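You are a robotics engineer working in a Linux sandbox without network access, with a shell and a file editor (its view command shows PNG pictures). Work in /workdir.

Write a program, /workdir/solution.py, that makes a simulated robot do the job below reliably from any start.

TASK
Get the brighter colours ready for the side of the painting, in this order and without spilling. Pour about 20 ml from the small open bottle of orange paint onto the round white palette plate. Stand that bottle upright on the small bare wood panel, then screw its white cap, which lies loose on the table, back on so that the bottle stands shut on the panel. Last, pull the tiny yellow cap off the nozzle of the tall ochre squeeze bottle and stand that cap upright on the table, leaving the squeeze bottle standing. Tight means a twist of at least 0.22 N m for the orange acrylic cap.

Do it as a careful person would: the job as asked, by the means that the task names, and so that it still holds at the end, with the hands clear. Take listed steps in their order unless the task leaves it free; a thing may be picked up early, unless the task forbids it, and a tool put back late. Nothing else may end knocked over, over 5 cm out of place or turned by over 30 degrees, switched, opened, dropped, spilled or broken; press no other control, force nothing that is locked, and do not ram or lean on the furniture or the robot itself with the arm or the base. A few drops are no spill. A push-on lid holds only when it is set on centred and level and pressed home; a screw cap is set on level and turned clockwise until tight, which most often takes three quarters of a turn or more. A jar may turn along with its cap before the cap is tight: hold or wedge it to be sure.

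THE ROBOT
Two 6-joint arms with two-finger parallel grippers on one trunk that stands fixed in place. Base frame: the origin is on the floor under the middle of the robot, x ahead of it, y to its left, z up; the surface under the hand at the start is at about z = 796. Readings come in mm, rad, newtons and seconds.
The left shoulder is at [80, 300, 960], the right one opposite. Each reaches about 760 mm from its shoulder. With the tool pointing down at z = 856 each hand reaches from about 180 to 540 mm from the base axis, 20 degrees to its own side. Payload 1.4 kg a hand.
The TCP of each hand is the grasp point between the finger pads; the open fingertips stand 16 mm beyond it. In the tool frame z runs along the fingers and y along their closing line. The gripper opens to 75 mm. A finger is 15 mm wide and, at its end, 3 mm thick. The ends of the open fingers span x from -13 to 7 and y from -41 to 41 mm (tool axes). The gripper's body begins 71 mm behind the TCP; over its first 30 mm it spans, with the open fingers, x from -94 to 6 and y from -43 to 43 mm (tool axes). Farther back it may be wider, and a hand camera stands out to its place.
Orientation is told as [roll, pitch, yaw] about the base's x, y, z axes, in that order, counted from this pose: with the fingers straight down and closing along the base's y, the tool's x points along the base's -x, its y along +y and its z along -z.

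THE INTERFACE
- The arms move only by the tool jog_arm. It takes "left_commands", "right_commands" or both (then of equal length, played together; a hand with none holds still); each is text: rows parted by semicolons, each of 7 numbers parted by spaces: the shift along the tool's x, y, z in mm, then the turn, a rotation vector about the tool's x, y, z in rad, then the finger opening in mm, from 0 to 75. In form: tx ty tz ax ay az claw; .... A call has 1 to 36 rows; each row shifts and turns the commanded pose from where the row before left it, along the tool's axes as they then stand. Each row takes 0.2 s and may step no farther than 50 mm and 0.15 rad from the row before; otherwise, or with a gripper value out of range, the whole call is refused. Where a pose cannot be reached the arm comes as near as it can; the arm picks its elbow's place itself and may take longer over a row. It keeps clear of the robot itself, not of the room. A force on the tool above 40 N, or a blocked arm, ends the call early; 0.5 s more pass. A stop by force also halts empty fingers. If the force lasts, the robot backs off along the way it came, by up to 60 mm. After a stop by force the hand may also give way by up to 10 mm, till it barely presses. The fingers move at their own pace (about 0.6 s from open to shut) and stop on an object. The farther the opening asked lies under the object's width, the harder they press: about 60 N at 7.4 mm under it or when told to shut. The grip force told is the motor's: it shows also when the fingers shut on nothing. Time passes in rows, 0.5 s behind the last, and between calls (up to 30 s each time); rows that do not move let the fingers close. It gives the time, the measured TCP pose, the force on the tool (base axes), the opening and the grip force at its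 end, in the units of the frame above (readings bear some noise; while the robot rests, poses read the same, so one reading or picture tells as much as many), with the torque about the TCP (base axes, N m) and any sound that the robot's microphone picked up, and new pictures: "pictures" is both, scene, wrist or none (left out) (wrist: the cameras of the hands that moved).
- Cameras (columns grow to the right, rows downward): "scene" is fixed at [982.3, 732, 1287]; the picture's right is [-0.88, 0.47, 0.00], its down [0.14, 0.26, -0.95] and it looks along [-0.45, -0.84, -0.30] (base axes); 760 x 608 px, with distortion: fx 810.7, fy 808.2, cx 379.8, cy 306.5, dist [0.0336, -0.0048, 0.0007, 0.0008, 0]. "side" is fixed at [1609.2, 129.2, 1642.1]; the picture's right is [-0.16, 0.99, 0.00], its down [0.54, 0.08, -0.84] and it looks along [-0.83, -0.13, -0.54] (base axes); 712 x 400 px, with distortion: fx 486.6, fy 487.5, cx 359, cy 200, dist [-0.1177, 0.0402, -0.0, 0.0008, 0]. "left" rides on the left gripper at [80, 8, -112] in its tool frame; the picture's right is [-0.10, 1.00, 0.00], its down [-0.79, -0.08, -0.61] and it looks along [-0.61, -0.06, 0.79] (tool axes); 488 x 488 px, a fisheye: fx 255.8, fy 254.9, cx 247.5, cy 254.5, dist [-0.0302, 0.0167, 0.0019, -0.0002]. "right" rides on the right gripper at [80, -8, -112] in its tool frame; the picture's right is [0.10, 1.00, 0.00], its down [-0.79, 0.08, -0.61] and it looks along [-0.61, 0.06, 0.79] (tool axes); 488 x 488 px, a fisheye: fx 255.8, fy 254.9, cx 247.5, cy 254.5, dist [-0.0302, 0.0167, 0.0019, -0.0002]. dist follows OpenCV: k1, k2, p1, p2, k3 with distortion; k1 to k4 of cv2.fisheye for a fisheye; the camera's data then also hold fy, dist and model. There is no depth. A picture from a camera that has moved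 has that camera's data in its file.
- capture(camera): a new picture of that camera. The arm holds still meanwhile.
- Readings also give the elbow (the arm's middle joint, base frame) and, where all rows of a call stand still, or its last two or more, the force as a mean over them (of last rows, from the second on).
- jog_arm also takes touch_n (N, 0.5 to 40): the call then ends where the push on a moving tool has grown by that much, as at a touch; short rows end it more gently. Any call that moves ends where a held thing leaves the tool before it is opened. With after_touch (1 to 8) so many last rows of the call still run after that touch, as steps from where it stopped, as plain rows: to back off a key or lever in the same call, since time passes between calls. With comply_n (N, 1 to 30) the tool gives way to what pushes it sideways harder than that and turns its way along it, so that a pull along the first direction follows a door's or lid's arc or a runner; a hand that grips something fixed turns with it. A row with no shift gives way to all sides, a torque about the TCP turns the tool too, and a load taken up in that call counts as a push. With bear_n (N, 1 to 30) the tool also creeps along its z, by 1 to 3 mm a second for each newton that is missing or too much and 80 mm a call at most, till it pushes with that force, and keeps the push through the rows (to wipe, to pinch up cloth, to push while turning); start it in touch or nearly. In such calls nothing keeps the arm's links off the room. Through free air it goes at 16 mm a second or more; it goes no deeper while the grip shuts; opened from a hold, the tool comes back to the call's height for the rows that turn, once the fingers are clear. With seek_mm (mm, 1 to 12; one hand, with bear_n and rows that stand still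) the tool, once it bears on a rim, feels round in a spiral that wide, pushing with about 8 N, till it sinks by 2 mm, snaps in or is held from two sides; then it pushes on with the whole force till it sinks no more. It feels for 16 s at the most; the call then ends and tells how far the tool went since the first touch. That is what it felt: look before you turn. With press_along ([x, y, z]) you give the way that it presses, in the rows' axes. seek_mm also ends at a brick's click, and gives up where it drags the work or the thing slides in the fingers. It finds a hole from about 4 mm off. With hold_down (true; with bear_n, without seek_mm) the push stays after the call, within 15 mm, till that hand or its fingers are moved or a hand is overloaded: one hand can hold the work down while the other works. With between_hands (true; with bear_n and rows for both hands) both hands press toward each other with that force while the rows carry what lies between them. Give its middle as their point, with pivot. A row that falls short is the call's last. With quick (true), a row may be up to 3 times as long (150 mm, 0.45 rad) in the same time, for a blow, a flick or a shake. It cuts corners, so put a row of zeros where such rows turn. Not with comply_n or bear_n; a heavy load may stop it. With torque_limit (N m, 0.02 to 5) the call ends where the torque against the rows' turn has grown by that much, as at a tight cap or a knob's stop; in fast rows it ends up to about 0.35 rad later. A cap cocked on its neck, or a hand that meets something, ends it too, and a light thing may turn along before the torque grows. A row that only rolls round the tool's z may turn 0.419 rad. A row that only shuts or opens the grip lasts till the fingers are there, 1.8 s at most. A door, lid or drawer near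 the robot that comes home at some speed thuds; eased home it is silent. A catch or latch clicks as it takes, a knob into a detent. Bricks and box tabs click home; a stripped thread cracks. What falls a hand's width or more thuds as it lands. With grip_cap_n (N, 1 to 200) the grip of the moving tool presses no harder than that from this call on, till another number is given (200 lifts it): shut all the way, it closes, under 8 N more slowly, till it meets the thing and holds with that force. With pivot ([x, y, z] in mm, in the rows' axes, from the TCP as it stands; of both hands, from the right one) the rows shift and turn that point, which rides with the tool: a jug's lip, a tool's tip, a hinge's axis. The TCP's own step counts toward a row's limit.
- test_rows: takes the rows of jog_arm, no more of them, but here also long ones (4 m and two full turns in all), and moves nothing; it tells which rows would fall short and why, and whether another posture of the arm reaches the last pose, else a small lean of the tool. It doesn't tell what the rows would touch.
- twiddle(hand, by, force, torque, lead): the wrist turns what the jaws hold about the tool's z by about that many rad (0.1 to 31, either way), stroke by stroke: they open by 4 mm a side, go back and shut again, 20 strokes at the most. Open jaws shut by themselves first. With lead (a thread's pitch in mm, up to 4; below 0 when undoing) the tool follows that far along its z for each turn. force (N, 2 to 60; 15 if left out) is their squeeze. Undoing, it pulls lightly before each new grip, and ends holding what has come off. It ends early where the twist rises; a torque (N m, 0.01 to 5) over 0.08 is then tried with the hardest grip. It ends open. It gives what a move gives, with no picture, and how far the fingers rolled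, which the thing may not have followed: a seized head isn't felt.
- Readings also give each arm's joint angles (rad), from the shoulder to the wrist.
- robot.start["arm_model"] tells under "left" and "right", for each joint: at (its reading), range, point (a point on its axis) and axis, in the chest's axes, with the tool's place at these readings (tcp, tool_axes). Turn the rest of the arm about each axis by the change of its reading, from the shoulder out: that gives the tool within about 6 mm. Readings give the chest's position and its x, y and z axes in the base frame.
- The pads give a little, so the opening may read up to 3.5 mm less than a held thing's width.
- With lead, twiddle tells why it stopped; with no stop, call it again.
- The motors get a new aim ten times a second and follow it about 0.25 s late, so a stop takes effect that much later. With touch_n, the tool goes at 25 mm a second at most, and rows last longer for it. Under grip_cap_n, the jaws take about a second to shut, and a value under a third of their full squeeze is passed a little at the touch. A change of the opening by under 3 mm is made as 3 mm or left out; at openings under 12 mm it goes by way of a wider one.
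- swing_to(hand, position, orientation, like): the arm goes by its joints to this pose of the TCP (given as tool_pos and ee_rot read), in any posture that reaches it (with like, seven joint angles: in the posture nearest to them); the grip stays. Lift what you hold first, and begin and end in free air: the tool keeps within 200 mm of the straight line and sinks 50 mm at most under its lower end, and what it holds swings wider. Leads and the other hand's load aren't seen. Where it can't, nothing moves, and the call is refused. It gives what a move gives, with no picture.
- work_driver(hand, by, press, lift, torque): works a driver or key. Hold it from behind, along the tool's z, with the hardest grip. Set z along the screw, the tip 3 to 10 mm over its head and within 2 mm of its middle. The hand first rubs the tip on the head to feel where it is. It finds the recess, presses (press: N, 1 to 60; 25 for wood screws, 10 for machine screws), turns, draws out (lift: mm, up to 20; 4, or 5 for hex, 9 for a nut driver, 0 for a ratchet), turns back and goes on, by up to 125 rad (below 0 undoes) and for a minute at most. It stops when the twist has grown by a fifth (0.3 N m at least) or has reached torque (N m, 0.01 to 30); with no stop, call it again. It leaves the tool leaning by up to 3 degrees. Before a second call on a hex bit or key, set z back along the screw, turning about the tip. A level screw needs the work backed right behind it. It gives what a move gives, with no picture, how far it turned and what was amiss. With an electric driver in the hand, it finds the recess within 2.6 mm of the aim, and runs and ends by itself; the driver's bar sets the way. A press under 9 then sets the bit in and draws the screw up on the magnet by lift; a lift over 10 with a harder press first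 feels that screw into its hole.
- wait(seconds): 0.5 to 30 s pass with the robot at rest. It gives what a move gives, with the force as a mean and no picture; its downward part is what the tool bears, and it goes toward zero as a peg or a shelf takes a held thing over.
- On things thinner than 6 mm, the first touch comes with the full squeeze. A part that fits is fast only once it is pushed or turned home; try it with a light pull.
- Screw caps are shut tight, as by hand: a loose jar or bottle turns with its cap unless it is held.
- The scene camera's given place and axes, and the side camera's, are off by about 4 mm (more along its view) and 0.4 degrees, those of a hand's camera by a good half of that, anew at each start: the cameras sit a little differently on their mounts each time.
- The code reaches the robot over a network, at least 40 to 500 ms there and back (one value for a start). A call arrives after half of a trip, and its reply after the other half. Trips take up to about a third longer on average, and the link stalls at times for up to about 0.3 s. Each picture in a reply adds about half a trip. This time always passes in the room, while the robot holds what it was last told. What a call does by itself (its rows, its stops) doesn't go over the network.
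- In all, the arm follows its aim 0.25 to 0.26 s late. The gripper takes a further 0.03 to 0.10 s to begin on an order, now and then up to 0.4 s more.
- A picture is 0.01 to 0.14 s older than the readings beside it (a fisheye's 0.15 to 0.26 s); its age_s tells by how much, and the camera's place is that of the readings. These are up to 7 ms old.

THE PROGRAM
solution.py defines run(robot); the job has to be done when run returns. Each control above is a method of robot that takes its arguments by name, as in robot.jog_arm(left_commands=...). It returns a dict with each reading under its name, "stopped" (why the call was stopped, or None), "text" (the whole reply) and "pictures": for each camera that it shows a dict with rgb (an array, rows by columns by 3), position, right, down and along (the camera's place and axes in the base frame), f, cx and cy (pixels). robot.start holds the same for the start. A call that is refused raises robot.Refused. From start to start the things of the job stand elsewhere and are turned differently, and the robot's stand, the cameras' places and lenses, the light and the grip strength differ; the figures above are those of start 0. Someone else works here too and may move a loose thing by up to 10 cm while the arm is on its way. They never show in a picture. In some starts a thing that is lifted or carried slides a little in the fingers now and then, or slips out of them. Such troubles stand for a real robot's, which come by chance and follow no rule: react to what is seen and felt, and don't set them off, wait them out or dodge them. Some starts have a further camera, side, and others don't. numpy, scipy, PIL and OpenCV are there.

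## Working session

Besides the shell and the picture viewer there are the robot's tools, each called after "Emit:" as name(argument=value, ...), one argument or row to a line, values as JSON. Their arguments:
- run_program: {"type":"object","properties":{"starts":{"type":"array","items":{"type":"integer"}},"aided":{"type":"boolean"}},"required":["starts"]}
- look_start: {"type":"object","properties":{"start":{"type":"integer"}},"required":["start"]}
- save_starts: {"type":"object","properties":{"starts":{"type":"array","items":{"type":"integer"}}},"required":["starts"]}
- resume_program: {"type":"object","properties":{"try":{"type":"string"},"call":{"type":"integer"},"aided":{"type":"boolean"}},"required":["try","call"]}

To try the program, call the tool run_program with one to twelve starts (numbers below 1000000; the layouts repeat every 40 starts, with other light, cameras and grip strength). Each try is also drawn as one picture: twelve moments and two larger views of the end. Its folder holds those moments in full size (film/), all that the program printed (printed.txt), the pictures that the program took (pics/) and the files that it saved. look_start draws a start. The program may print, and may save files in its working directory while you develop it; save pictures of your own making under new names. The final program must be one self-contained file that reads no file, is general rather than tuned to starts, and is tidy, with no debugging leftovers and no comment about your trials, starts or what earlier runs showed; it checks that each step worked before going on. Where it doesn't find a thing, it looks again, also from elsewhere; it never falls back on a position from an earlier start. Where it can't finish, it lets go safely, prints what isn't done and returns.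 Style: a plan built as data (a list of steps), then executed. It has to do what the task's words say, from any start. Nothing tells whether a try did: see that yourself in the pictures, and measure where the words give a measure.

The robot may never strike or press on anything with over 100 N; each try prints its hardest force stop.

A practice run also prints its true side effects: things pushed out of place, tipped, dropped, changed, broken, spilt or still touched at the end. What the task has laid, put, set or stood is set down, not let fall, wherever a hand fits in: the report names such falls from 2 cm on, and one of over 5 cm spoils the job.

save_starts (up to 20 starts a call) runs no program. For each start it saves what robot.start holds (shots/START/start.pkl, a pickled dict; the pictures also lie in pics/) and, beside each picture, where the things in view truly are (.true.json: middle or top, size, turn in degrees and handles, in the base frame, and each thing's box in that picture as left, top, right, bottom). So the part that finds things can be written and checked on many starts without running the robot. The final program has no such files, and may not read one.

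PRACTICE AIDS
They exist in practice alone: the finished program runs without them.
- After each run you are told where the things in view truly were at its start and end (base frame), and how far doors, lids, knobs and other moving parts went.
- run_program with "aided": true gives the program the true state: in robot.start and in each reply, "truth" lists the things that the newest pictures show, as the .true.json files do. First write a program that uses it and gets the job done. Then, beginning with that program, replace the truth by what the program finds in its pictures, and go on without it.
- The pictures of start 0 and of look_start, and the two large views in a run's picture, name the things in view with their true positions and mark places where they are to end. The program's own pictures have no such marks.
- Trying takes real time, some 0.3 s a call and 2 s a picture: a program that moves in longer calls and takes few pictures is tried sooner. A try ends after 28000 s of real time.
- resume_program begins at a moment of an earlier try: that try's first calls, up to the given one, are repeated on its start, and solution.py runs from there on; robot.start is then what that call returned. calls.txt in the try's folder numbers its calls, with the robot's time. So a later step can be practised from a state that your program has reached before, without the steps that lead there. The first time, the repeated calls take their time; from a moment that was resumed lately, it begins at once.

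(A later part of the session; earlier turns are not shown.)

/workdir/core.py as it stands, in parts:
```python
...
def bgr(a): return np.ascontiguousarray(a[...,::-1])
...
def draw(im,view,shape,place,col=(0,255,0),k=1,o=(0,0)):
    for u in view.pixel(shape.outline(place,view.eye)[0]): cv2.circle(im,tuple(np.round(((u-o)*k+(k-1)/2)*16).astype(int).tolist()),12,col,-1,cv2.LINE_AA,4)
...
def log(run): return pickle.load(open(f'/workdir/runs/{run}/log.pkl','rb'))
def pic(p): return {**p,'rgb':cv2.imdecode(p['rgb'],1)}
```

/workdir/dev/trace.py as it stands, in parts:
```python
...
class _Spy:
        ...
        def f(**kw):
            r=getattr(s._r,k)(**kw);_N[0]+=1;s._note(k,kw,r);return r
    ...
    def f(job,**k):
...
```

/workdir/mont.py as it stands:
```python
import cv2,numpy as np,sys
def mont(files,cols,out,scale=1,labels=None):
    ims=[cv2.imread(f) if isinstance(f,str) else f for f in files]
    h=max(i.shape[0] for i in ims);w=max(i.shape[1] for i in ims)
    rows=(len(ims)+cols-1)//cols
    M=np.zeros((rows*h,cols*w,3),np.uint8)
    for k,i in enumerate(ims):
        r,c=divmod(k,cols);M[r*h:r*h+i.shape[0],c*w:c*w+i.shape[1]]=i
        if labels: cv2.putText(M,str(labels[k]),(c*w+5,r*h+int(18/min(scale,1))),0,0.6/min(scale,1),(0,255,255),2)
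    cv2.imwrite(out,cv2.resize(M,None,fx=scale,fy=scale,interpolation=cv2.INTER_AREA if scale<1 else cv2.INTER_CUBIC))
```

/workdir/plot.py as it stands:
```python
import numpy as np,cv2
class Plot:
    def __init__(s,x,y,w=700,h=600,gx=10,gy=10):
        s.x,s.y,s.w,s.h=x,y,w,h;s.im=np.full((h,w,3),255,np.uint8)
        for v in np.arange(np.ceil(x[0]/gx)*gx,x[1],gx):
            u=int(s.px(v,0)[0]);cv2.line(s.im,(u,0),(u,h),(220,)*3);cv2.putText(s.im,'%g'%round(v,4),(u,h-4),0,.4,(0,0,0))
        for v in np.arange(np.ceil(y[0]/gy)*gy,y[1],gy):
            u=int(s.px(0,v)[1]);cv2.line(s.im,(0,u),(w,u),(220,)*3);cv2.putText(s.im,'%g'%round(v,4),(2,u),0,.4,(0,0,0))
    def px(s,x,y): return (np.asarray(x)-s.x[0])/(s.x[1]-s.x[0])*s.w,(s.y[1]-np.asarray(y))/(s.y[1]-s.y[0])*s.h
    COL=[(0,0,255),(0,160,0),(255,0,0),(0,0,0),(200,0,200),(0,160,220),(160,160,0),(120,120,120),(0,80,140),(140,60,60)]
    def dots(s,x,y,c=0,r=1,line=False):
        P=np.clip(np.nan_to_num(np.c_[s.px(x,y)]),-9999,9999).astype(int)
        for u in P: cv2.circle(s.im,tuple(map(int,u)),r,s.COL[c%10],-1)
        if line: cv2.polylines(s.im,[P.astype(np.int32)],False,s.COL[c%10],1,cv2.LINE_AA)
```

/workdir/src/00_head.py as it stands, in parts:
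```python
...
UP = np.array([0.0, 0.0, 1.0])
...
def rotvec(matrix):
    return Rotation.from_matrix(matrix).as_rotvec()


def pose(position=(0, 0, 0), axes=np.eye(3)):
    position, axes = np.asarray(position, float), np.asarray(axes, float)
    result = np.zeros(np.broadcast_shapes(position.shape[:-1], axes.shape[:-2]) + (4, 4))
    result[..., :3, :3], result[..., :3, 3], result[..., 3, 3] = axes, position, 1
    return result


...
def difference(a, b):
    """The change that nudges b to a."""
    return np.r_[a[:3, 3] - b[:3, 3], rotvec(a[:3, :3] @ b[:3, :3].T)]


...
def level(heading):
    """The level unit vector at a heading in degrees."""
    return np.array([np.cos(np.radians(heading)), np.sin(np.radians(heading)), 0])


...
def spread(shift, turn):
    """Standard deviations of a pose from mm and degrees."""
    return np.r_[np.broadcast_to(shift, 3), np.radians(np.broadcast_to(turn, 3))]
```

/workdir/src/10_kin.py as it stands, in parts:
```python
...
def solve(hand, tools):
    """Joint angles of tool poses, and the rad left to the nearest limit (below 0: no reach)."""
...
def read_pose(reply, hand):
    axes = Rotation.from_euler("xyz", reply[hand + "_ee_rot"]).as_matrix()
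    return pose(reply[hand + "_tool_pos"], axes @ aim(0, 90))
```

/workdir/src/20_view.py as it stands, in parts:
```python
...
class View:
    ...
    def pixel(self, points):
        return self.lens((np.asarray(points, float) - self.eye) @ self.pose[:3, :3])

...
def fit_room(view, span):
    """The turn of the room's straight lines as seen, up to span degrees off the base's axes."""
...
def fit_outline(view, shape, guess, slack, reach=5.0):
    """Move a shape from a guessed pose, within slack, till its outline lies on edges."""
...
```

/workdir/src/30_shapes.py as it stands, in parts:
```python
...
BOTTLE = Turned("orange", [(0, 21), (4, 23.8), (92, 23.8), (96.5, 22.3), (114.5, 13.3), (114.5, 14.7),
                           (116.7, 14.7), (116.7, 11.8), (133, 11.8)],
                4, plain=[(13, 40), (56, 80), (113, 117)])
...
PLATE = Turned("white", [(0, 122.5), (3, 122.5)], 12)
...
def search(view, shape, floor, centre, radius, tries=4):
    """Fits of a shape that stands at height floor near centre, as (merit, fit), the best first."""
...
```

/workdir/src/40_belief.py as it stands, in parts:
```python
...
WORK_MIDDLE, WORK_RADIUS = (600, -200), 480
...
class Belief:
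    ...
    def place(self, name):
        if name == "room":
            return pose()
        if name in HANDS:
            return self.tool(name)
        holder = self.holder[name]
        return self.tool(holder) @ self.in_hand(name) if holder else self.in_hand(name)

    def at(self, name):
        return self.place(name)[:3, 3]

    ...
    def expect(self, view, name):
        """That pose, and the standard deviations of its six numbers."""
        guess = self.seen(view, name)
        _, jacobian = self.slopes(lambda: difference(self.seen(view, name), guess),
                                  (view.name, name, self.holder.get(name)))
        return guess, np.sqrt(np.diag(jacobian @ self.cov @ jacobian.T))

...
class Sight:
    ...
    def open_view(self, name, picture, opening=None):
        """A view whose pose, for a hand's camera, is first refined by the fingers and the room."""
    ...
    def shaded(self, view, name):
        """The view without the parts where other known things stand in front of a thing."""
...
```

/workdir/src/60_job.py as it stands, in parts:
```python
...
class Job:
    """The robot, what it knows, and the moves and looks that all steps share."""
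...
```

```bash
cd /workdir && for s in 0 24 33; do echo "--- $s"; sed -n '/== pour/,/== stand/p' runs/012_start$s/trace.txt | grep -E 'paint|notice|put|REJ' | tr -d '\n' | sed 's/   paint /|/g; s/lean //g' | cut -c1-1500; echo; done; sed -n '/== pour/,$p' runs/012_start33/trace.txt | grep -v -E 'paint|pictures|room' | cut -c1-190 | head -90
```

```text
--- 0
   fuse #32 right room share 0.15 n 46 [ 0.  -0.   0.   1.5 -0.7  3.2] REJECTED   notice #32 right plate no [(np.float64(0.2), [756.0, -147.0])]   notice #34 right plate no [(np.float64(0.33), [923.0, 18.0]), (np.float64(0.18), [935.0, 19.0]), (np.float64(0.07), [899.0, 84.0]), (np.float64(0.02), [753.0, -144.0])]   fuse #36 right room share 0.28 n 63 [ 0.   0.  -0.  -0.3 -1.8  0.9] REJECTED   notice #40 right plate no [(np.float64(0.03), [755.0, -143.0])]   notice #42 right plate no [(np.float64(0.17), [937.0, 53.0]), (np.float64(0.14), [756.0, -141.0])]   fuse #50 right room share 0.17 n 52 [ 0.   0.   0.  -0.2 -0.5  3.2] REJECTED|0.0 50.2|0.0 51.9|0.0 54.2|0.0 55.9|0.0 57.9|1.5 60.2|0.0 60.8|0.0 62.5|0.0 64.4|0.0 66.7|0.0 68.8|0.0 70.7|10.0 72.6|0.0 60.8|6.4 69.6|0.0 70.6|0.0 72.7|0.0 74.7|5.3 76.4|0.0 76.9|0.0 78.6|0.0 80.8|0.0 82.4|0.3 84.8|3.3 86.6|5.8 86.9|9.2 87.0|10.4 86.9|13.1 87.1|12.3 87.6|12.0 88.1|12.3 88.9|13.0 89.8|13.0 90.3|15.0 90.9|13.4 91.6|14.6 91.7|15.7 92.2|18.8 92.3   fuse #98 right room share 0.13 n 47 [ 0.  -0.   0.  -0.6  0.1  3.3] REJECTED|41.9 80.9

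--- 24
   notice #22 right plate no [(np.float64(0.28), [1053.0, -304.0]), (np.float64(0.24), [933.0, -445.0])]   notice #25 scene squeeze no []   fuse #28 right room share 0.17 n 62 [ 0.   0.  -0.   1.9 -0.3  2.1] REJECTED   fuse #30 right room share 0.17 n 68 [ 0.   0.  -0.   1.  -0.6  2.7] REJECTED|0.0 50.2|0.0 51.9|0.0 53.7|0.0 55.9|0.0 58.1|0.0 60.2|0.0 61.8|0.0 64.3|0.0 65.6|0.0 68.2|0.0 69.7|0.0 71.8|0.0 74.2|0.5 76.1|0.0 76.9|0.0 79.0|0.0 80.9|0.4 82.8|4.1 84.2|7.3 84.0|10.6 84.2|12.3 83.8|14.1 84.4|15.6 84.1|16.9 84.9|19.2 84.5|21.1 72.5

--- 33
   notice #25 right plate no [(np.float64(0.33), [913.0, 167.0]), (np.float64(0.29), [764.0, 199.0]), (np.float64(0.25), [907.0, 159.0]), (np.float64(0.2), [913.0, 164.0])]   fuse #32 right room share 0.20 n 50 [-0.   0.  -0.   0.1 -2.8 -2.5] REJECTED   fuse #34 right room share 0.23 n 53 [ 0.  -0.  -0.   1.2 -2.7  1. ] REJECTED|0.0 50.7|0.0 51.4|0.0 55.1|0.0 55.0|0.0 58.4|0.0 60.1|0.0 61.4|0.0 63.8|0.0 66.2|0.0 68.1|0.0 69.9|0.0 72.3|0.0 74.1|0.0 75.8|0.0 78.7|0.0 79.2|0.0 83.1|0.0 83.2|3.8 86.0|7.6 86.1|10.3 85.8|13.5 85.9|17.2 73.5|14.6 84.1|15.6 82.6|21.0 84.7|19.6 72.8

== pour 20 ml on the plate call 24
   notice #25 right plate no [(np.float64(0.33), [913.0, 167.0]), (np.float64(0.29), [764.0, 199.0]), (np.float64(0.25), [907.0, 159.0]), (np.float64(0.2), [913.0, 164.0])]
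   fuse #26 scene plate share 1.00 n 85 [-0.1  0.2  0.3  0.5  0.6  0.4] 
   fuse #27 right bottle share 1.00 n 91 [ 0.1 -0.3  0.1 -0.8 -0.1 -0. ] 
   fuse #28 scene squeeze share 0.85 n 122 [-16.1  -8.7  -4.9   0.4  -0.1  -0.1] 
   route [[755.0, -231.0, 942.0]]
 #30 r t 43.7 tcp [ 740.8 -236.2  942.5] cmd-q [ 0.   3.1 -6.9  1.7 -1.3  0.5] gap 46.1 F [-9.6, -2.8, -1.3] M [0.01, -0.06, 0.08]   off [14.4  5.6 -0.8  0.   0.1  0. ]
 #31 r t 46.2 tcp [ 771.4 -213.4  935.8] cmd-q [-0.2 -2.4 -0.3 -2.7  0.1  0.7] gap 46.1 F [9.8, 1.8, -3.8] M [-0.09, 0.14, 0.0]   off [ 0.   0.6  6.7  0.2 -0.5  0.2]
   fuse #32 right bottle share 0.98 n 85 [-0.5 -0.9  0.  -0.1 -0.  -0.1] 
   fuse #32 right plate share 0.82 n 38 [-15.2  -2.9   8.5   0.6  -1.2  -0.4] 
 #33 r t 48.5 tcp [ 779.1 -204.1  936.5] cmd-q [-0.3 -2.   0.1 -3.1  0.2  0.8] gap 46.1 F [3.5, 0.9, -1.5] M [-0.1, 0.07, -0.05]   off [ 0.2  0.  -5.7 -0.1  0.5  0. ]
   fuse #34 right bottle share 0.99 n 86 [-0.4 -0.2 -0.3 -0.2 -0.2 -0.3] 
   fuse #34 right plate share 0.94 n 44 [-7.1  2.4  1.5  0.3 -1.2 -0.5] 
 #35 r t 49.8 tcp [ 779.1 -204.2  928. ] cmd-q [-0.1  0.1 -1.  -1.8 -0.   0.7] gap 46.1 F [-17.3, -3.0, -0.2] M [-0.06, -0.05, -0.01]   off [ 0.5  0.2  3.  -0.  -0.5 -0.1]
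 #58 r t 73.3 tcp [ 785.9 -200.6  927.8] cmd-q [ 0.2 -1.9 -1.1 -2.1 -0.1  0.2] gap 46.1 F [-10.6, -2.0, -2.0] M [0.0, -0.08, 0.01]   off [ -2.6   0.7 -11.9  -0.1   0.8   0.3]
   fuse #60 right bottle share 0.98 n 89 [0.  0.4 2.6 0.2 0.2 0.7] 
 #64 r t 80.6 tcp [ 783.7 -200.4  917.9] cmd-q [ 0.3 -1.6 -1.7 -1.3 -0.4  0.4] gap 46.0 F [3.9, -0.3, -5.7] M [0.05, -0.13, 0.02]   off [-0.6  0.1 -5.7 -0.2  0.5  0. ]
   fuse #66 right bottle share 1.00 n 87 [-0.6 -0.5 -2.  -0.1  0.2  0.2] 
 #67 r t 89.3 tcp [ 745.5 -234.6  953.3] cmd-q [ 0.4  0.7 -3.5  0.3 -1.1 -0.4] gap 46.0 F [7.0, 1.7, -2.2] M [0.07, 0.09, 0.02]   off [ 10.2   4.3 -12.4   0.    2.3   0.3]
-- err bottle [0, 9, 6] squeeze [5, 4, 5] plate [9, 6, 10] panel [7, 3, 1] pail [2, 2, -1] roll [14, -2, 0] cap [7, 3, 0] | 153s l[ 0.1 -0.4 -0.7 -4.1  0.8 -1.9] r[ 1.1  0.2 -0.7 -0.2 -1.1 -
== stand the bottle on the panel call 67
   notice #68 right panel no []
   fuse #69 scene panel share 0.89 n 47 [-3.1  0.6  0.2 -0.3 -0.3  0.2] 
   notice #70 scene squeeze no [(np.float64(0.04), [525.0, -309.0])]
   route [[430.0, -266.0, 940.0]]
 #71 r t 96.1 tcp [ 432.  -265.4  940.4] cmd-q [ 0.4 -1.1  0.5 -1.1 -2.  -0. ] gap 46.0 F [4.0, 1.8, -2.5] M [0.04, 0.0, 0.08]   off [-1.7 -0.6 -0.5 -0.2  0.9 -0.5]
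   fuse #72 right bottle share 0.93 n 80 [-0.9  0.7 -0.   0.6  0.9  0. ] 
   notice #73 right panel no [(np.float64(0.11), [441.0, -275.0])]
   put panel [ 438.1 -275.3  804.5] {}
   fuse #74 scene panel share 0.79 n 44 [-14.1  -3.9  -5.6  -0.1  -3.8 -11.6] 
 #75 r t 100.7 tcp [ 422.5 -257.1  903.4] cmd-q [ 0.4  0.1  0.1 -0.4 -1.5  0.5] gap 46.0 F [-0.1, -0.1, 1.3] M [-0.05, 0.04, 0.02]   off [-0.9  0.5 -1.6 -0.1  0.7  0.1]
   fuse #76 right bottle share 0.94 n 82 [-0.4  0.5 -0.2  0.7  0.7  0.1] 
 #77 r t 101.8 tcp [ 421.6 -257.1  898.6] cmd-q [ 0.4 -0.  -1.2  1.2 -1.4  1.1] gap 46.0 F [-1.5, -3.2, -0.9] M [0.03, 0.01, 0.01]   off [ 0.1  0.5  1.2  0.2 -0.1 -0.1]
 #78 r t 103.1 tcp [ 421.4 -255.4  891.8] cmd-q [ 0.2  0.3 -0.2  0.2 -1.3  1.3] gap 46.0 F [-0.3, 0.2, 1.5] M [0.03, 0.17, 0.08]   off [ 0.2 -1.1 -2.   0.1  0.1 -0.2]
 #79 r t 104.4 tcp [ 422.2 -257.8  891.5] cmd-q [-0.2  1.1  0.5  0.4  0.9  1. ] gap 46.0 F [-1.2, 0.4, 5.2] M [0.15, 0.28, 0.01]  
 #80 r t 106.2 tcp [ 421.4 -258.7  886.7] cmd-q [-0.1  0.2  0.5  0.4  0.8  0.9] gap 75.0 F [1.0, 0.6, 1.9] M [-0.08, -0.03, -0.02] {'grip_cap_n': 20} 
   put bottle [ 420.3 -258.2  875.5] {}
 #81 r t 108.7 tcp [ 372.4 -201.1  925.9] cmd-q [ 0.3  0.5 -0.5  0.7  0.5  0.9] gap 75.0 F [-0.4, -5.0, 0.5] M [-0.02, -0.01, 0.02]   off [-0.3  0.4  0.1 -0.1 -0.4 -0.5]
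   fuse #82 right right share 1.00 n 118 [-1.2  0.3  0.6 -0.1  0.  -0.1] 
   fuse #82 right bottle share 0.97 n 128 [ 0.6 -1.7  2.4 -0.3  1.  -0. ] 
-- err bottle [0, 4, 1] squeeze [129, 73, 68] plate [9, 4, 9] panel [-2, 12, 0] pail [3, 0, -1] roll [13, -3, 0] cap [6, 2, 1] | 27s l[ 0.1 -0.4 -0.7 -4.1  0.8 -1.9] r[ 1.   0.2 -0.7 -0.1 -1
== hold the bottle with the left hand call 82
   fuse #83 scene bottle share 0.95 n 125 [ 0.  -3.6  0.6  0.2 -0.1 -0. ] 
   notice #83 scene squeeze no []
   route [[400.0, -270.0, 1080.0]]
 #84 r t 112.8 tcp [ 400.3 -270.9 1078. ] cmd-q [ 0.1  0.6 -1.2  0.9 -0.  -0.1] gap 75.0 F [-4.1, 0.5, -4.7] M [-0.02, -0.1, -0.05]   off [-0.3  0.9  2.  -0.7 -1.2 -0.4]
   fuse #85 right right share 0.99 n 117 [-0.6 -0.6  0.4 -0.2 -0.2 -0. ] 
   fuse #86 scene bottle share 0.95 n 124 [-0.2 -0.3  0.4  0.2 -0.2 -0. ] 
   notice #86 scene squeeze no []
   route [[428.0, -187.0, 927.0]]
 #87 l t 118.3 tcp [ 429.3 -187.5  927.8] cmd-q [-0.2  0.7 -0.7  0.1 -0.4  0.3] gap 75.0 F [-8.6, 8.2, 1.1] M [-0.02, -0.03, 0.09]   off [-1.   1.  -0.3  0.1  0.5 -0. ]
 #88 l t 119.2 tcp [ 426.7 -185.9  925.6] cmd-q [-0.1 -0.4  0.7  0.2 -0.2 -0.4] gap 75.0 F [3.4, -2.1, -0.2] M [-0.03, -0.06, 0.06]   off [ 1.6 -0.7  1.9 -0.4 -0.6  0.2]
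   fuse #89 left left share 1.00 n 118 [-1.2  1.3  1.1 -0.2  0.1  0.1] 
   notice #89 left bottle no []
   fuse #90 right right share 0.97 n 115 [-0.4 -0.7  0.6 -0.2 -0.2 -0.1] 
   fuse #90 right bottle share 0.90 n 102 [ 6.1 -2.  -3.  -1.3  0.   0. ] 
   fuse #91 scene bottle share 0.95 n 124 [1.6 0.7 0.7 0.5 0.  0. ] 
   notice #91 scene squeeze no []
   route [[430.0, -187.0, 928.0]]
 #92 l t 121.6 tcp [ 431.1 -187.5  929.6] cmd-q [ 0.   0.8 -0.7 -0.2 -0.  -0. ] gap 75.0 F [-4.2, 4.5, -0.5] M [0.02, 0.02, -0.05]   off [-1.4  0.3 -1.7  0.2  0.2 -0.4]
 #93 l t 122.5 tcp [ 428.7 -187.3  927. ] cmd-q [ 0.   0.6 -0.3  0.2 -0.3  0.4] gap 75.0 F [-2.9, 2.5, 0.8] M [0.01, -0.01, 0.02]   off [ 0.9  0.2  0.9 -0.3 -0.2  0.3]
   fuse #94 left left share 1.00 n 118 [-0.7  0.6  0.4 -0.2  0.1  0. ] 
   notice #94 left bottle no []
   fuse #95 right right share 0.98 n 116 [-0.2 -0.8  0.6 -0.2 -0.2 -0.1] 
   fuse #95 right bottle share 0.89 n 101 [ 2.9  0.2 -4.3 -0.9 -0.2  0. ] 
   fuse #96 scene bottle share 0.95 n 125 [ 2.4  1.1  1.   0.6 -0.   0. ] 
   notice #96 scene squeeze no []
   route [[430.0, -187.0, 928.0]]
 #97 l t 124.8 tcp [ 429.6 -185.1  923.3] cmd-q [ 0.1 -0.3  0.3 -0.6  0.1 -0.4] gap 75.0 F [4.9, -4.5, -0.9] M [0.02, 0.09, -0.1]   off [ 0.6 -1.9  4.7 -0.3 -0.2 -0.2]
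 #98 l t 125.7 tcp [ 430.6 -187.3  929.6] cmd-q [ 0.  -0.5 -0.7  0.3 -0.4  0. ] gap 75.0 F [-2.0, 0.5, -2.2] M [0.0, -0.02, -0.05]   off [-0.3  0.3 -1.6 -0.  -0.3 -0.2]
   fuse #99 left left share 1.00 n 118 [-0.3  0.4  0.2 -0.3  0.1 -0.1] 
   notice #99 left bottle no []
   fuse #100 right right share 0.98 n 116 [-0.2 -0.7  0.8 -0.2 -0.2 -0.1] 
   fuse #100 right bottle share 0.88 n 100 [ 2.6  0.2 -3.9 -1.1 -0.2  0. ] 
   fuse #101 scene bottle share 0.95 n 124 [0.9 0.5 0.6 0.6 0.1 0. ] 
   notice #101 scene squeeze no []
   route [[430.0, -187.0, 928.0]]
 #102 l t 128.1 tcp [ 431.2 -188.4  929.4] cmd-q [ 0.  -0.   0.4  0.4 -0.3  0.5] gap 75.0 F [-1.9, 1.3, 0.1] M [-0.05, 0.0, 0.08]   off [-0.7  1.3 -1.4  0.7  0.9  0.2]
 #103 l t 128.9 tcp [ 429.2 -186.   926.3] cmd-q [ 0.1 -0.3 -0.5 -0.2  0.  -0.4] gap 75.0 F [-4.1, 2.4, -2.0] M [-0.06, -0.08, -0.03]   off [ 1.2 -1.1  1.7 -0.9 -0.8 -0. ]
   fuse #104 left left share 1.00 n 118 [ 0.3  0.7  0.6 -0.3  0.   0. ] 
   notice #104 left bottle no []
   fuse #105 right right share 0.97 n 115 [ 0.  -0.6  0.8 -0.1 -0.3 -0.1] 
   fuse #105 right bottle share 0.90 n 100 [ 2.9  0.6 -4.5 -0.9 -0.2  0. ] 
FAILED the fingers did not close on the bottle
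-- err bottle [4, 1, 3] squeeze [129, 73, 68] plate [9, 4, 9] panel [-2, 12, 0] pail [3, 0, -1] roll [13, -3, 0] cap [7, 2, 1] | 24s l[ 0.1 -0.4 -0.7 -4.2  0.8 -1.9] r[ 1.1  0.1 -0.7 -0.  -1
```

View /workdir/runs/012_start33/film.png

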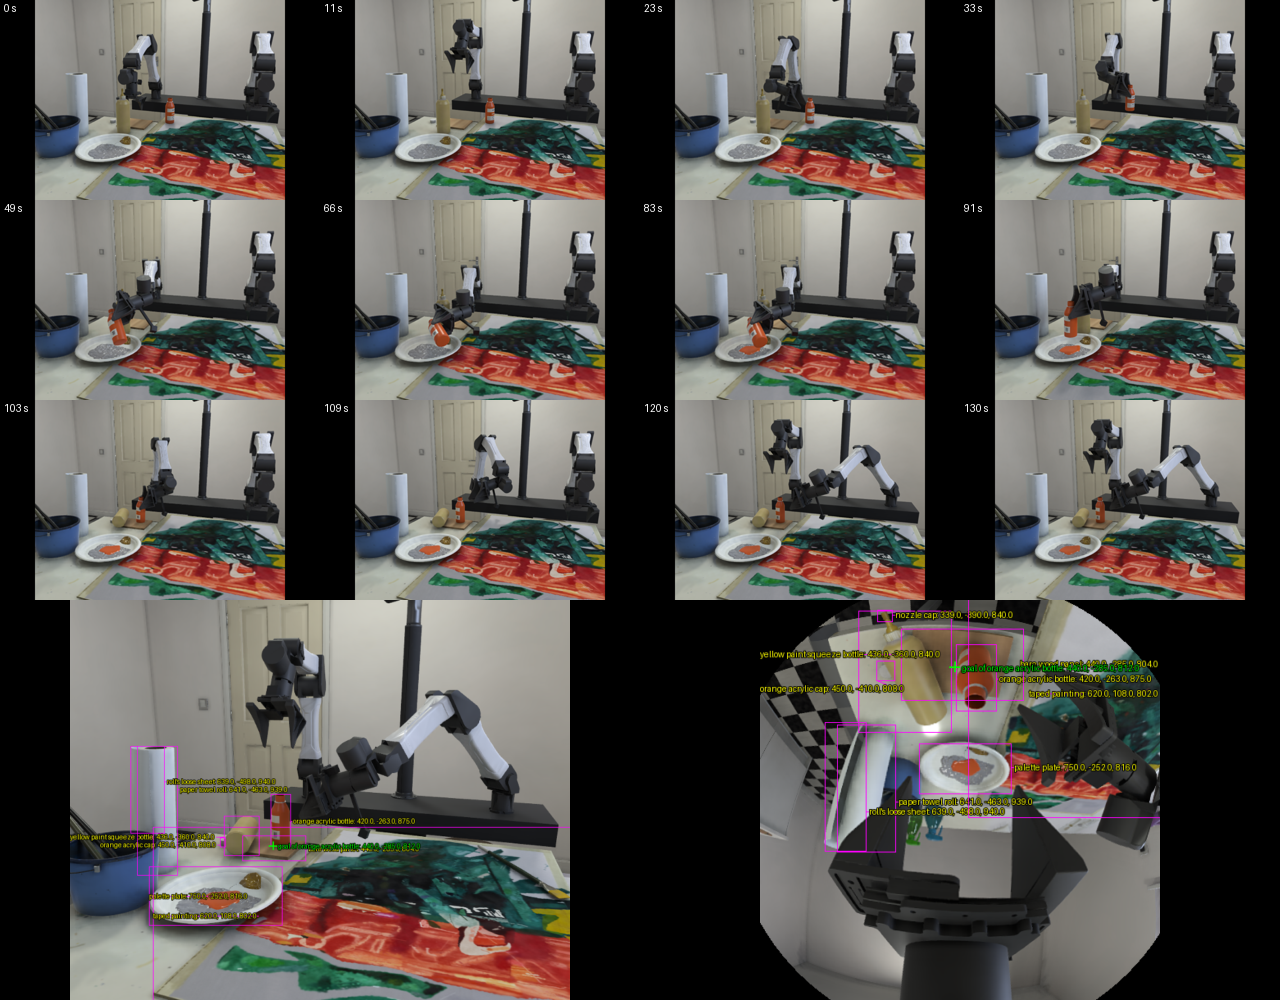

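```bash
cd /workdir && ls runs/012_start33/pics | grep png | tr '\n' ' '; python3 - <<'E'
from core import *
L=log('012_start33');n=0
for e in L:
    if e[0]=='call':
        if e[1]!='start':n+=1
        r=e[3]
        for t in r.get('truth',[]) or []:
            if 'squeeze' in t['name'] and 27<n<75: print(n,r['time'],t['centre'],t.get('tilt'))
        if n in(23,30,31,33,58,67,71):print('   ',n,np.degrees(r['right_joint angles']),np.degrees(solve('right',read_pose(r,'right'))[0]))
R='runs/012_start33/pics/'
import os
fs=sorted(f for f in os.listdir(R) if f.endswith('png'))
mont([R+f for f in fs if f.startswith(('089','028')) ]+[R+f for f in fs if 'left' in f][1:2]+['runs/012_start0/pics/'+f for f in sorted(os.listdir('runs/012_start0/pics')) if f.endswith('right.png')][38:39],2,'v/a.png')
E
```

```text
000_left.png 000_right.png 000_scene.png 000_side.png 003_scene.png 005_right.png 006_scene.png 008_right.png 009_scene.png 011_right.png 012_scene.png 015_right.png 018_right.png 020_right.png 023_right.png 027_right.png 028_right.png 029_scene.png 030_right.png 031_scene.png 036_right.png 039_right.png 041_right.png 042_right.png 043_right.png 044_right.png 046_right.png 047_right.png 048_right.png 049_right.png 050_right.png 051_right.png 053_right.png 054_right.png 055_right.png 056_right.png 057_right.png 058_right.png 060_right.png 061_right.png 062_right.png 063_right.png 064_right.png 066_right.png 069_right.png 070_right.png 072_right.png 073_right.png 077_right.png 080_right.png 081_scene.png 082_scene.png 085_right.png 086_right.png 087_scene.png 089_right.png 097_right.png 098_scene.png 100_right.png 101_scene.png 105_left.png 106_right.png 107_scene.png 110_left.png 111_right.png 112_scene.png 115_left.png 116_right.png 117_scene.png 120_left.png 121_right.png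     23 [  6.59   3.5    0.   128.23  11.97  18.62 -50.59] [  6.61   3.65 128.08  12.17  71.43 -50.78]Traceback (most recent call last):
  File "<stdin>", line 8, in <module>
KeyError: 'time'
```

```bash
cd /workdir && python3 - <<'E'
from core import *
L=log('012_start33');n=0
for e in L:
    if e[0]=='call':
        if e[1]!='start':n+=1
        r=e[3]
        for t in r.get('truth',[]) or []:
            if 'squeeze' in t['name'] and 27<n<75: print(n,t['centre'],t.get('tilt'),end='; ')
        if n in(29,30,31,33,58,67,71):print('\n   ',n,np.degrees(r['right_joint angles']),np.degrees(solve('right',read_pose(r,'right'))[0]))
    if e[0]=='send' and n in (30,31,67): print('    cmd',np.degrees(e[2]))
R='runs/012_start33/pics/'
mont([R+'081_scene.png',R+'105_left.png'],2,'v/a.png')
E
sed -n 28,32p runs/012_start33/calls.txt
```

```text
28 [560.0, -289.0, 903.0] 0; 29 [560.0, -289.0, 903.0] 0; 
    29 [ 15.53  63.6    0.    45.49   4.53 137.8   18.91] [ 15.54  63.49  45.69   4.34 -47.84  18.86]
30 [560.0, -289.0, 903.0] 0; 
    30 [ 15.3   75.29   0.    22.    19.88 143.53  23.38] [ 15.25  75.48  21.55  20.14 -53.45  23.39]
    cmd [ 15.27  78.55  14.63  21.87 -54.77  23.89]
31 [560.0, -289.0, 903.0] 0; 
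    31 [ 14.38  72.02   0.    34.38   3.9  136.71  46.52] [ 14.44  71.95  34.54   3.84 -46.7   46.51]
    cmd [ 14.25  69.54  34.19   1.09 -46.56  47.23]
32 [560.0, -289.0, 903.0] 0; 33 [560.0, -289.0, 903.0] 0; 
    33 [ 13.52  66.92   0.    50.59 -14.38 133.1   60.91] [ 13.53  66.89  50.58 -14.4  -43.1   60.87]
34 [560.0, -289.0, 903.0] 0; 35 [560.0, -289.0, 903.0] 0; 36 [560.0, -289.0, 903.0] 0; 37 [560.0, -289.0, 903.0] 0; 38 [560.0, -289.0, 903.0] 0; 39 [560.0, -289.0, 903.0] 0; 40 [560.0, -289.0, 903.0] 0; 41 [560.0, -289.0, 903.0] 0; 42 [560.0, -289.0, 903.0] 0; 43 [560.0, -289.0, 903.0] 0; 44 [560.0, -289.0, 903.0] 0; 45 [560.0, -289.0, 903.0] 0; 46 [560.0, -289.0, 903.0] 0; 47 [560.0, -289.0, 903.0] 0; 48 [560.0, -289.0, 903.0] 0; 49 [560.0, -289.0, 903.0] 0; 50 [560.0, -289.0, 903.0] 0; 51 [560.0, -289.0, 903.0] 0; 52 [560.0, -289.0, 903.0] 0; 53 [560.0, -289.0, 903.0] 0; 54 [560.0, -289.0, 903.0] 0; 55 [560.0, -289.0, 903.0] 0; 56 [560.0, -289.0, 903.0] 0; 57 [560.0, -289.0, 903.0] 0; 58 [560.0, -289.0, 903.0] 0; 
    58 [ 13.01  70.42   0.    56.09 -31.68 130.69  78.72] [ 12.97  70.42  56.07 -31.74 -40.68  78.69]
59 [560.0, -289.0, 903.0] 0; 60 [560.0, -289.0, 903.0] 0; 61 [560.0, -289.0, 903.0] 0; 62 [560.0, -289.0, 903.0] 0; 63 [560.0, -289.0, 903.0] 0; 64 [560.0, -289.0, 903.0] 0; 65 [560.0, -289.0, 903.0] 0; 66 [560.0, -289.0, 903.0] 0; 67 [560.0, -289.0, 903.0] 0; 
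    67 [ 15.13  76.6    0.    18.39  18.62 144.67  22.29] [ 15.07  76.76  18.08  18.77 -54.72  22.28]
    cmd [ 15.44  77.48  14.61  19.05 -55.85  21.91]
68 [560.0, -289.0, 903.0] 0; 69 [560.0, -289.0, 903.0] 0; 70 [560.0, -289.0, 903.0] 0; 71 [436.0, -360.0, 840.0] 90; 
    71 [ 27.5    7.22   0.   131.38   1.49 160.43  50.59] [ 27.48   7.23 131.4    1.53 -70.34  50.55]
72 [436.0, -360.0, 840.0] 90; 73 [436.0, -360.0, 840.0] 90; 74 [436.0, -360.0, 840.0] 90; 28 34.5 s capture
29 42.7 s jog_arm
30 43.7 s jog_arm
31 46.2 s jog_arm
32 46.4 s capture
```

View /workdir/v/a.png

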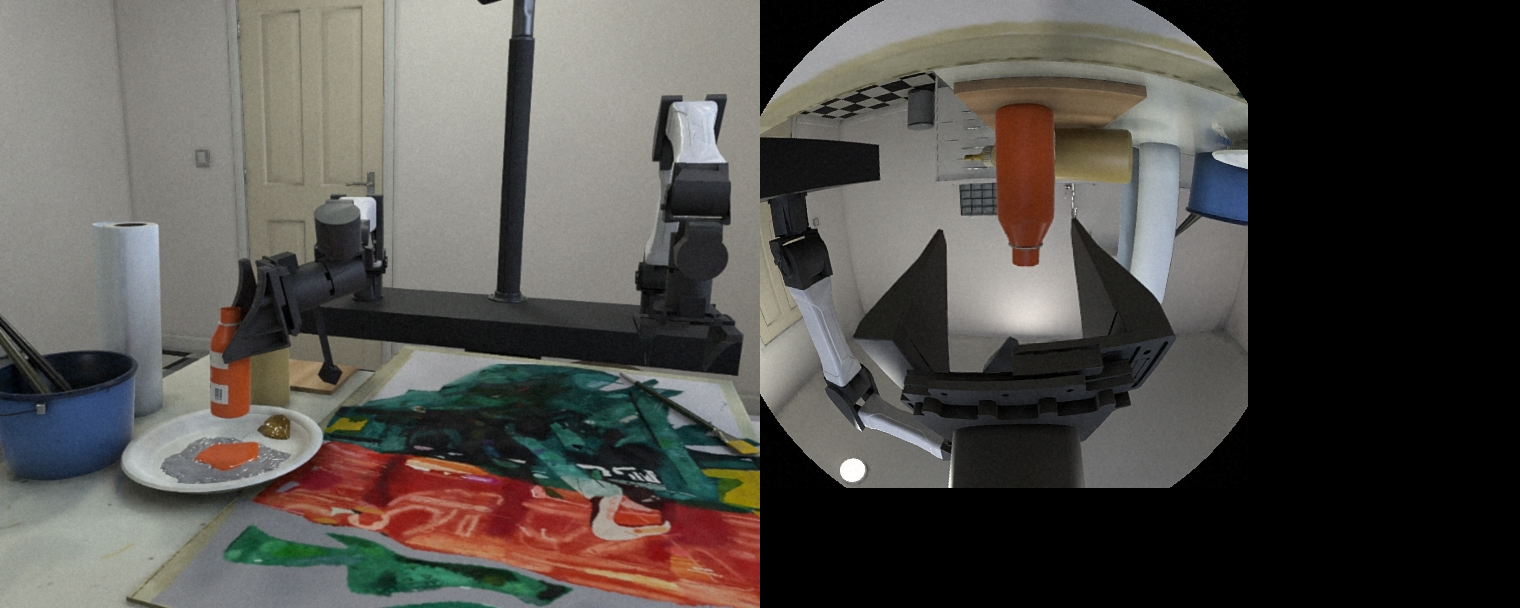

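```bash
cd /workdir && cat >> core.py <<'E'
def calls(run):
    "call number -> (name, kw, reply)"
    return [e[1:] for e in log(run) if e[0]=='call']
def img(C,n,cam): return bgr(pic(C[n][2]['pictures'][cam])['rgb'])
E
sed -n '/== pour/,/== stand/p' runs/012_start0/trace.txt | grep -v -E 'paint|pictures' | cut -c1-170 | head -60;  python3 - <<'E'
from core import *
C=calls('012_start0');N=[n for n,c in enumerate(C) if 'right' in c[2].get('pictures',{}) and 30<n<100];print(N)
ns=[32,34,50,64,N[-14],N[-8],N[-2],98]
mont([img(C,n,'right') for n in ns],4,'v/a.png',.8,ns)
E
```

```text
== pour 20 ml on the plate call 26
   fuse #27 right room share 0.29 n 122 [ 0.   0.   0.  -0.2 -0.1  0.2] 
   fuse #27 right plate share 0.76 n 34 [-0.3  5.2  0.7  0.5 -0.3 -0.1] 
   fuse #28 right room share 0.25 n 106 [ 0.  0. -0. -0. -0.  1.] 
   fuse #28 right bottle share 0.84 n 76 [-0.3 -0.3  0.1 -0.5  0.8  0. ] 
   fuse #29 scene squeeze share 0.91 n 134 [-2.1 -4.3 -2.4 -0.4  0.1 -0. ] 
   route [[644.0, -65.0, 969.0], [744.0, -147.0, 942.0]]
 #30 r t 40.4 tcp [ 747.  -145.   947.3] cmd-q [-0.3  0.2 -2.  -1.7  0.1  0.1] gap 46.1 F [-13.8, -4.3, -1.2] M [0.08, -0.04, -0.07]   off [-2.6 -1.7 -4.9  0.   1.1 -0.3]
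 #31 r t 43.0 tcp [ 735.8 -124.6  945.6] cmd-q [-0.2  0.3 -1.7 -1.3  0.3  0.9] gap 46.1 F [-10.2, -2.2, -3.1] M [-0.08, -0.09, 0.01]   off [-0.1  0.1 -2.7  0.   0.2 -0.1]
   fuse #32 right room share 0.15 n 46 [ 0.  -0.   0.   1.5 -0.7  3.2] REJECTED
   fuse #32 right bottle share 0.96 n 85 [-0.1 -0.   0.7 -0.   0.   0. ] 
   notice #32 right plate no [(np.float64(0.2), [756.0, -147.0])]
 #33 r t 45.8 tcp [ 745.1 -146.8  943.5] cmd-q [ 0.2  0.2 -0.3 -2.3 -0.4 -0.3] gap 46.2 F [1.7, 0.7, -0.2] M [0.05, 0.09, 0.07]   off [-0.6 -0.1 -1.6 -0.2  0.5  0.1]
   fuse #34 right room share 0.27 n 62 [ 0.   0.   0.  -0.3 -1.4 -0.9] 
   notice #34 right plate no [(np.float64(0.33), [923.0, 18.0]), (np.float64(0.18), [935.0, 19.0]), (np.float64(0.07), [899.0, 84.0]), (np.float64(0.02), [753.0, -144.0])
   fuse #35 scene plate share 0.99 n 83 [ 0.1 -0.8 -0.4  0.3 -0.   0. ] 
   fuse #36 right room share 0.28 n 63 [ 0.   0.  -0.  -0.3 -1.8  0.9] REJECTED
   fuse #36 right bottle share 0.83 n 53 [ 0.9  0.5 -0.4 -0.2 -1.7 -0. ] 
   fuse #37 scene squeeze share 0.73 n 106 [-1.5 -3.3 -2.3 -0.7  0.4 -0.1] 
   route [[754.0, -144.0, 942.0]]
 #38 r t 48.7 tcp [ 752.9 -141.6  939.8] cmd-q [-0.4 -0.9 -1.4 -2.3  0.3 -0.4] gap 46.1 F [-0.8, 1.2, -2.9] M [-0.04, 0.07, -0.04]   off [ 1.  -2.6  2.3 -0.1  0.1 -0.1]
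 #39 r t 51.1 tcp [ 745.8 -122.6  945.4] cmd-q [-0.2  0.1 -1.4 -1.6  0.6  0.7] gap 46.1 F [-10.2, -2.4, -2.3] M [-0.05, -0.1, 0.0]   off [-0.8  0.7 -2.9 -0.   0.3  0.3]
   fuse #40 right room share 0.21 n 61 [-0.   0.   0.  -1.6 -0.6 -1. ] 
   fuse #40 right bottle share 0.97 n 87 [-0.1 -0.5  0.1 -0.   0.1  0.1] 
   notice #40 right plate no [(np.float64(0.03), [755.0, -143.0])]
 #41 r t 54.2 tcp [ 756.9 -143.1  954.7] cmd-q [ 0.3  0.4  0.9 -2.8 -0.6 -0.4] gap 46.1 F [-3.7, -0.9, 1.8] M [0.09, -0.04, -0.01]   off [ -3.   -0.7 -12.7  -0.2   1.9   
   fuse #42 right room share 0.25 n 63 [ 0.   0.   0.  -0.   0.3  1.4] 
   notice #42 right plate no [(np.float64(0.17), [937.0, 53.0]), (np.float64(0.14), [756.0, -141.0])]
   fuse #43 scene plate share 1.00 n 85 [ 0.1 -0.6 -0.3  0.3 -0.   0. ] 
   fuse #44 right room share 0.28 n 72 [-0.   0.  -0.  -0.   0.3  0.5] 
   fuse #45 scene squeeze share 0.91 n 133 [-1.2 -3.3 -1.6  0.  -0.1  0. ] 
   route [[737.0, -151.0, 942.0]]
 #46 r t 57.3 tcp [ 738.4 -151.2  944.4] cmd-q [ 0.3  0.2 -0.9 -1.3 -0.8  0.5] gap 46.1 F [-4.5, -2.5, -0.8] M [0.01, 0.06, 0.1]   off [-1.  -0.3 -2.4  0.1  0.2 -0.4]
 #47 r t 59.8 tcp [ 730.  -128.2  944. ] cmd-q [-0.3  0.3 -1.8 -0.9  0.5  0.6] gap 46.1 F [-4.2, 0.3, -2.0] M [-0.07, -0.06, 0.02]   off [-0.4 -0.5 -1.6 -0.   0.5 -0.1]
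   fuse #48 right room share 0.20 n 61 [ 0.   0.  -0.   1.3 -0.3 -0.9] 
   fuse #48 right bottle share 0.95 n 86 [-0.4  0.4  0.2 -0.   0.3  0.2] 
   fuse #48 right plate share 0.74 n 38 [ 1.6 -0.3 -0.2 -0.8  0.4  0.1] 
 #49 r t 62.0 tcp [ 728.2 -118.6  937.5] cmd-q [-0.2  0.1 -0.3 -1.8  0.5  1.1] gap 46.1 F [4.0, 1.7, -0.3] M [-0.1, -0.01, 0.02]   off [-1.8  0.1 -7.7 -0.2  0.7 -0. ]
   fuse #50 right room share 0.17 n 52 [ 0.   0.   0.  -0.2 -0.5  3.2] REJECTED
   fuse #50 right bottle share 0.96 n 86 [ 1.  -0.3 -0.6 -0.2 -0.6 -0.5] 
   fuse #50 right plate share 0.83 n 45 [-0.   0.7 -0.8 -0.5  0.1  0. ] 
 #51 r t 63.2 tcp [ 720.7 -119.6  913.2] cmd-q [-0.   0.1 -1.2 -1.3  0.5  0.9] gap 46.1 F [-16.0, -3.7, -2.5] M [-0.01, -0.15, -0.04]   off [ 5.3  1.3 17.   0.2 -2.   0.1
 #52 r t 64.2 tcp [ 730.5 -117.4  940.8] cmd-q [ 0.  -0.7  0.3 -2.2  0.2  0.4] gap 46.1 F [3.6, 0.6, -0.6] M [-0.03, 0.08, -0.02]   off [ -4.6  -0.8 -10.7  -0.2   1.3  -0
 #53 r t 65.2 tcp [ 724.1 -120.3  919.7] cmd-q [ 0.1 -2.1 -1.1 -1.8  0.5  0.7] gap 46.1 F [-1.4, 0.3, -3.9] M [-0.05, -0.04, -0.05]   off [ 1.9  2.  10.5  0.2 -0.6  0.2]
 #54 r t 66.2 tcp [ 725.8 -115.9  935.6] cmd-q [ 0.2 -0.1 -1.5 -1.3  0.5  0.7] gap 46.1 F [-18.1, -4.3, -3.7] M [-0.02, -0.17, -0.04]   off [ 0.2 -2.3 -5.5 -0.1  0.3 -0.2
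 #68 r t 79.8 tcp [ 724.6 -113.9  927.2] cmd-q [ 0.2 -1.5 -1.6 -1.1  0.2  0.2] gap 46.1 F [-5.2, -1.5, -4.3] M [0.03, -0.08, 0.01]   off [ 0.2 -0.8 -7.1 -0.2  0.4  0. ]
   fuse #70 right room share 0.17 n 58 [ 0.  -0.   0.  -0.1 -0.6  0.6] 
   fuse #70 right bottle share 0.93 n 85 [ 0.6  0.2  0.4 -0.2 -0.5 -0.3] 
 #96 r t 106.7 tcp [ 725.8 -111.5  904.3] cmd-q [ 0.3 -1.6 -0.5 -0.5 -0.3  0.2] gap 46.0 F [15.6, 1.5, -3.3] M [-0.01, 0.04, 0.01]   off [-2.1 -1.  -8.6 -0.5  1.1 -0.3]
   fuse #98 right room share 0.13 n 47 [ 0.  -0.   0.  -0.6  0.1  3.3] REJECTED
   fuse #98 right bottle share 0.84 n 76 [-2.2  0.1 -0.1  0.6  1.2  0.9] 
 #99 r t 115.1 tcp [ 739.8 -150.8  952.8] cmd-q [ 0.3  0.8 -0.2 -1.7 -0.7 -0.3] gap 46.0 F [1.1, -0.3, 0.6] M [0.0, 0.1, 0.02]   off [ -2.   -0.5 -10.5  -0.5   1.5  -0.2]
-- err bottle [1, 9, 2] squeeze [2, 4, 3] plate [3, 5, 10] panel [3, 2, 2] pail [46, -14, 0] roll [15, 0, 1] cap [6, 1, -1] | 249s l[ 0. -0.  0.  0. -0. -0.] r[ 0.8 -0.2 
== stand the bottle on the panel call 99
[32, 34, 36, 40, 42, 44, 48, 50, 55, 56, 57, 58, 59, 60, 61, 62, 63, 64, 65, 66, 67, 70, 71, 72, 73, 74, 75, 76, 77, 78, 79, 80, 81, 82, 83, 84, 85, 86, 87, 88, 89, 90, 91, 92, 93, 94, 95, 98]
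```

View /workdir/v/a.png

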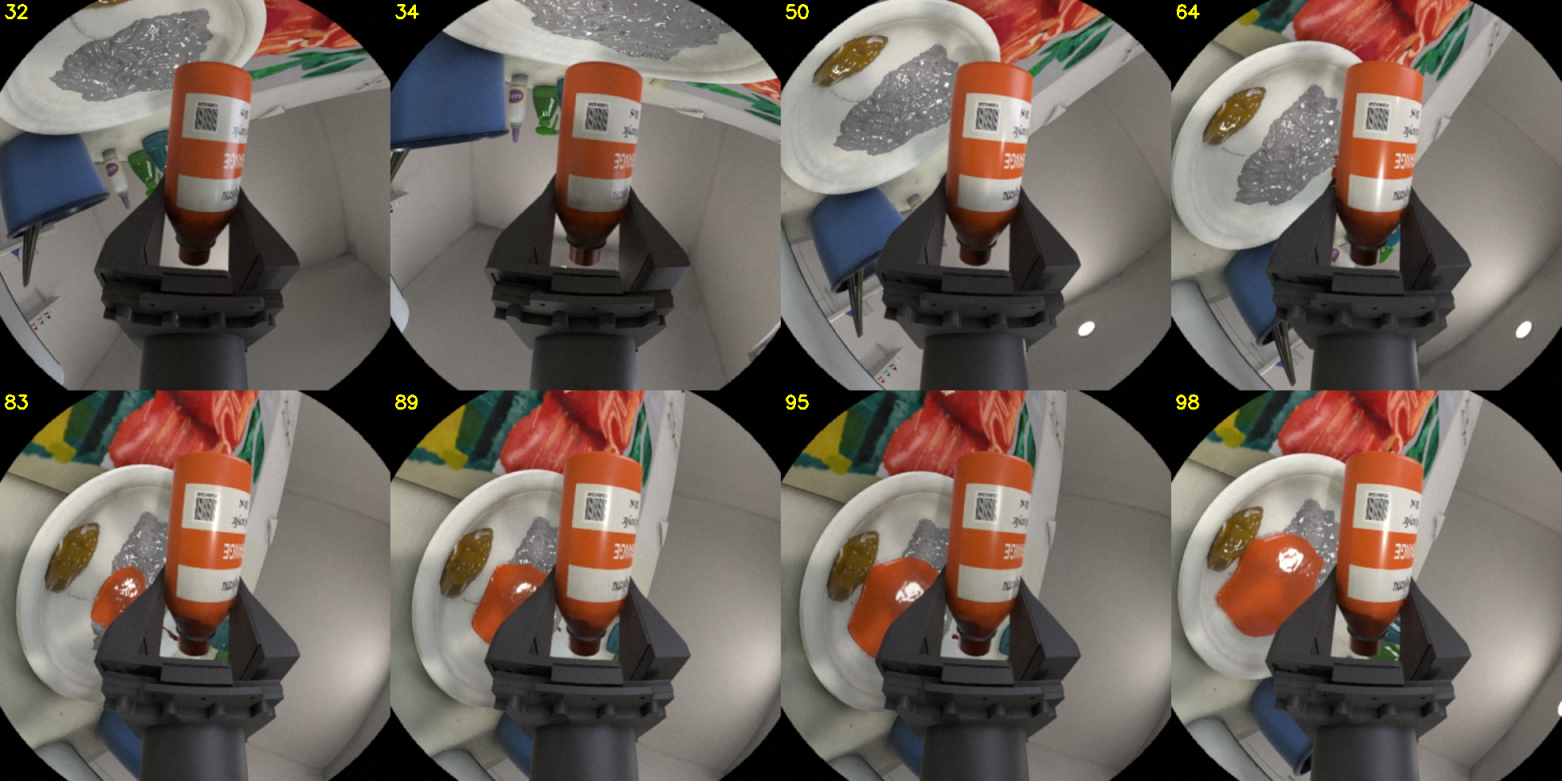

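```bash
cd /workdir && cat >> core.py <<'E'
class Stop(BaseException):pass
class Replay:
    "returns the logged replies in order"
    class Refused(Exception):pass
    def __init__(s,run,n,last):
        s.C=calls(run);s.first=s.n=n;s.last=last;s.base=([e[2] for e in log(run) if e[0]=='state'] or [0])[0]
        s.start=s.reply(0)
    def reply(s,i):
        r=dict(s.C[i][2]);r['pictures']={k:pic(p) for k,p in r.get('pictures',{}).items()};return r
    def __getattr__(s,k):
        def f(**kw):
            s.n+=1
            if s.n>s.last or s.n-s.base>=len(s.C) or s.C[s.n-s.base][0]!=k: raise Stop((s.n,k))
            return s.reply(s.n-s.base)
        return f
def restore(run,title,last=9999):
    e=[e for e in log(run) if e[0]=='state' and e[1].startswith(title)][0]
    r=Replay(run,e[2],last);j=Job(r);st,arms,sure=pickle.loads(e[3])
    for a,v in st.items():
        if a=='belief': vars(j.belief).update(v)
        else: setattr(j,a,v)
    for h,d in arms.items(): vars(j.arms[h]).update(d)
    j.sight.sure=set(sure);return j
def play(j,step,**k):
    try: step(j,**k)
    except (Stop,Failed) as e: print('stop',repr(e))
E
cat > t11.py <<'E'
import core
from core import *
j=restore('012_start0','pour',82);ims=[]
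old=core.paint_on_plate
def new(job,view):
    r=old(job,view)
    if r and job.robot.n<80:
        v=job.sight.shaded(view,'plate');im=bgr(v.rgb).copy();im[v.clear<.5]//=2;draw(im,v,PLATE,job.belief.place('plate'))
        for u in v.pixel(job.belief.at('plate')-14*UP+98*np.array([level(h) for h in range(0,360,6)])): cv2.circle(im,tuple(u.astype(int).tolist()),1,(255,0,0),-1)
        cv2.putText(im,'%d %.1f'%(job.robot.n,r),(5,480),0,.6,(0,255,255));ims.append(im)
    return r
core.paint_on_plate=new
play(j,pour,millilitres=20);ims=ims[:3]
j=restore('012_start33','hold',89);play(j,hold_bottle)
v=j.sight.open_view('left',j.robot.reply(89)['pictures']['left'],75);im=bgr(v.rgb).copy();im[v.clear<.5]//=2;draw(im,v,BOTTLE,j.belief.place('bottle'));ims.append(im)
f=fit_room(v,8);print(f.count,np.degrees(rotvec(f.pose[:3,:3])),j.belief.expect(v,'bottle')[1])
g,s=j.belief.expect(v,'bottle');f=fit_outline(j.sight.shaded(v,'bottle'),BOTTLE,g,3*s+spread(2,1),8);print(f.share,difference(f.pose,g));draw(im,v,BOTTLE,f.pose,(255,0,255))
print([(m,f.pose[:3,3]) for m,f in search(v,BOTTLE,805,WORK_MIDDLE,WORK_RADIUS)])
mont(ims,4,'v/a.png',.85)
E
python3 t11.py
```

```text
stop Stop((83, 'jog_arm'))
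stop Stop((90, 'capture'))
117 [-4.08 -3.22 -2.64] [9.29 5.54 6.03 0.01 0.02 0.02]
0.553030303030303 [13.27 -0.89  7.04 -0.08 -0.09 -0.01]
[(np.float64(0.7912468530915), array([ 435.36, -261.93,  884.14])), (np.float64(0.7523028450225716), array([ 445.13, -401.14,  878.35])), (np.float64(0.7441075386539582), array([ 432.06, -221.95,  869.31])), (np.float64(0.6463196241494381), array([ 446.88, -421.94,  874.36]))]
```

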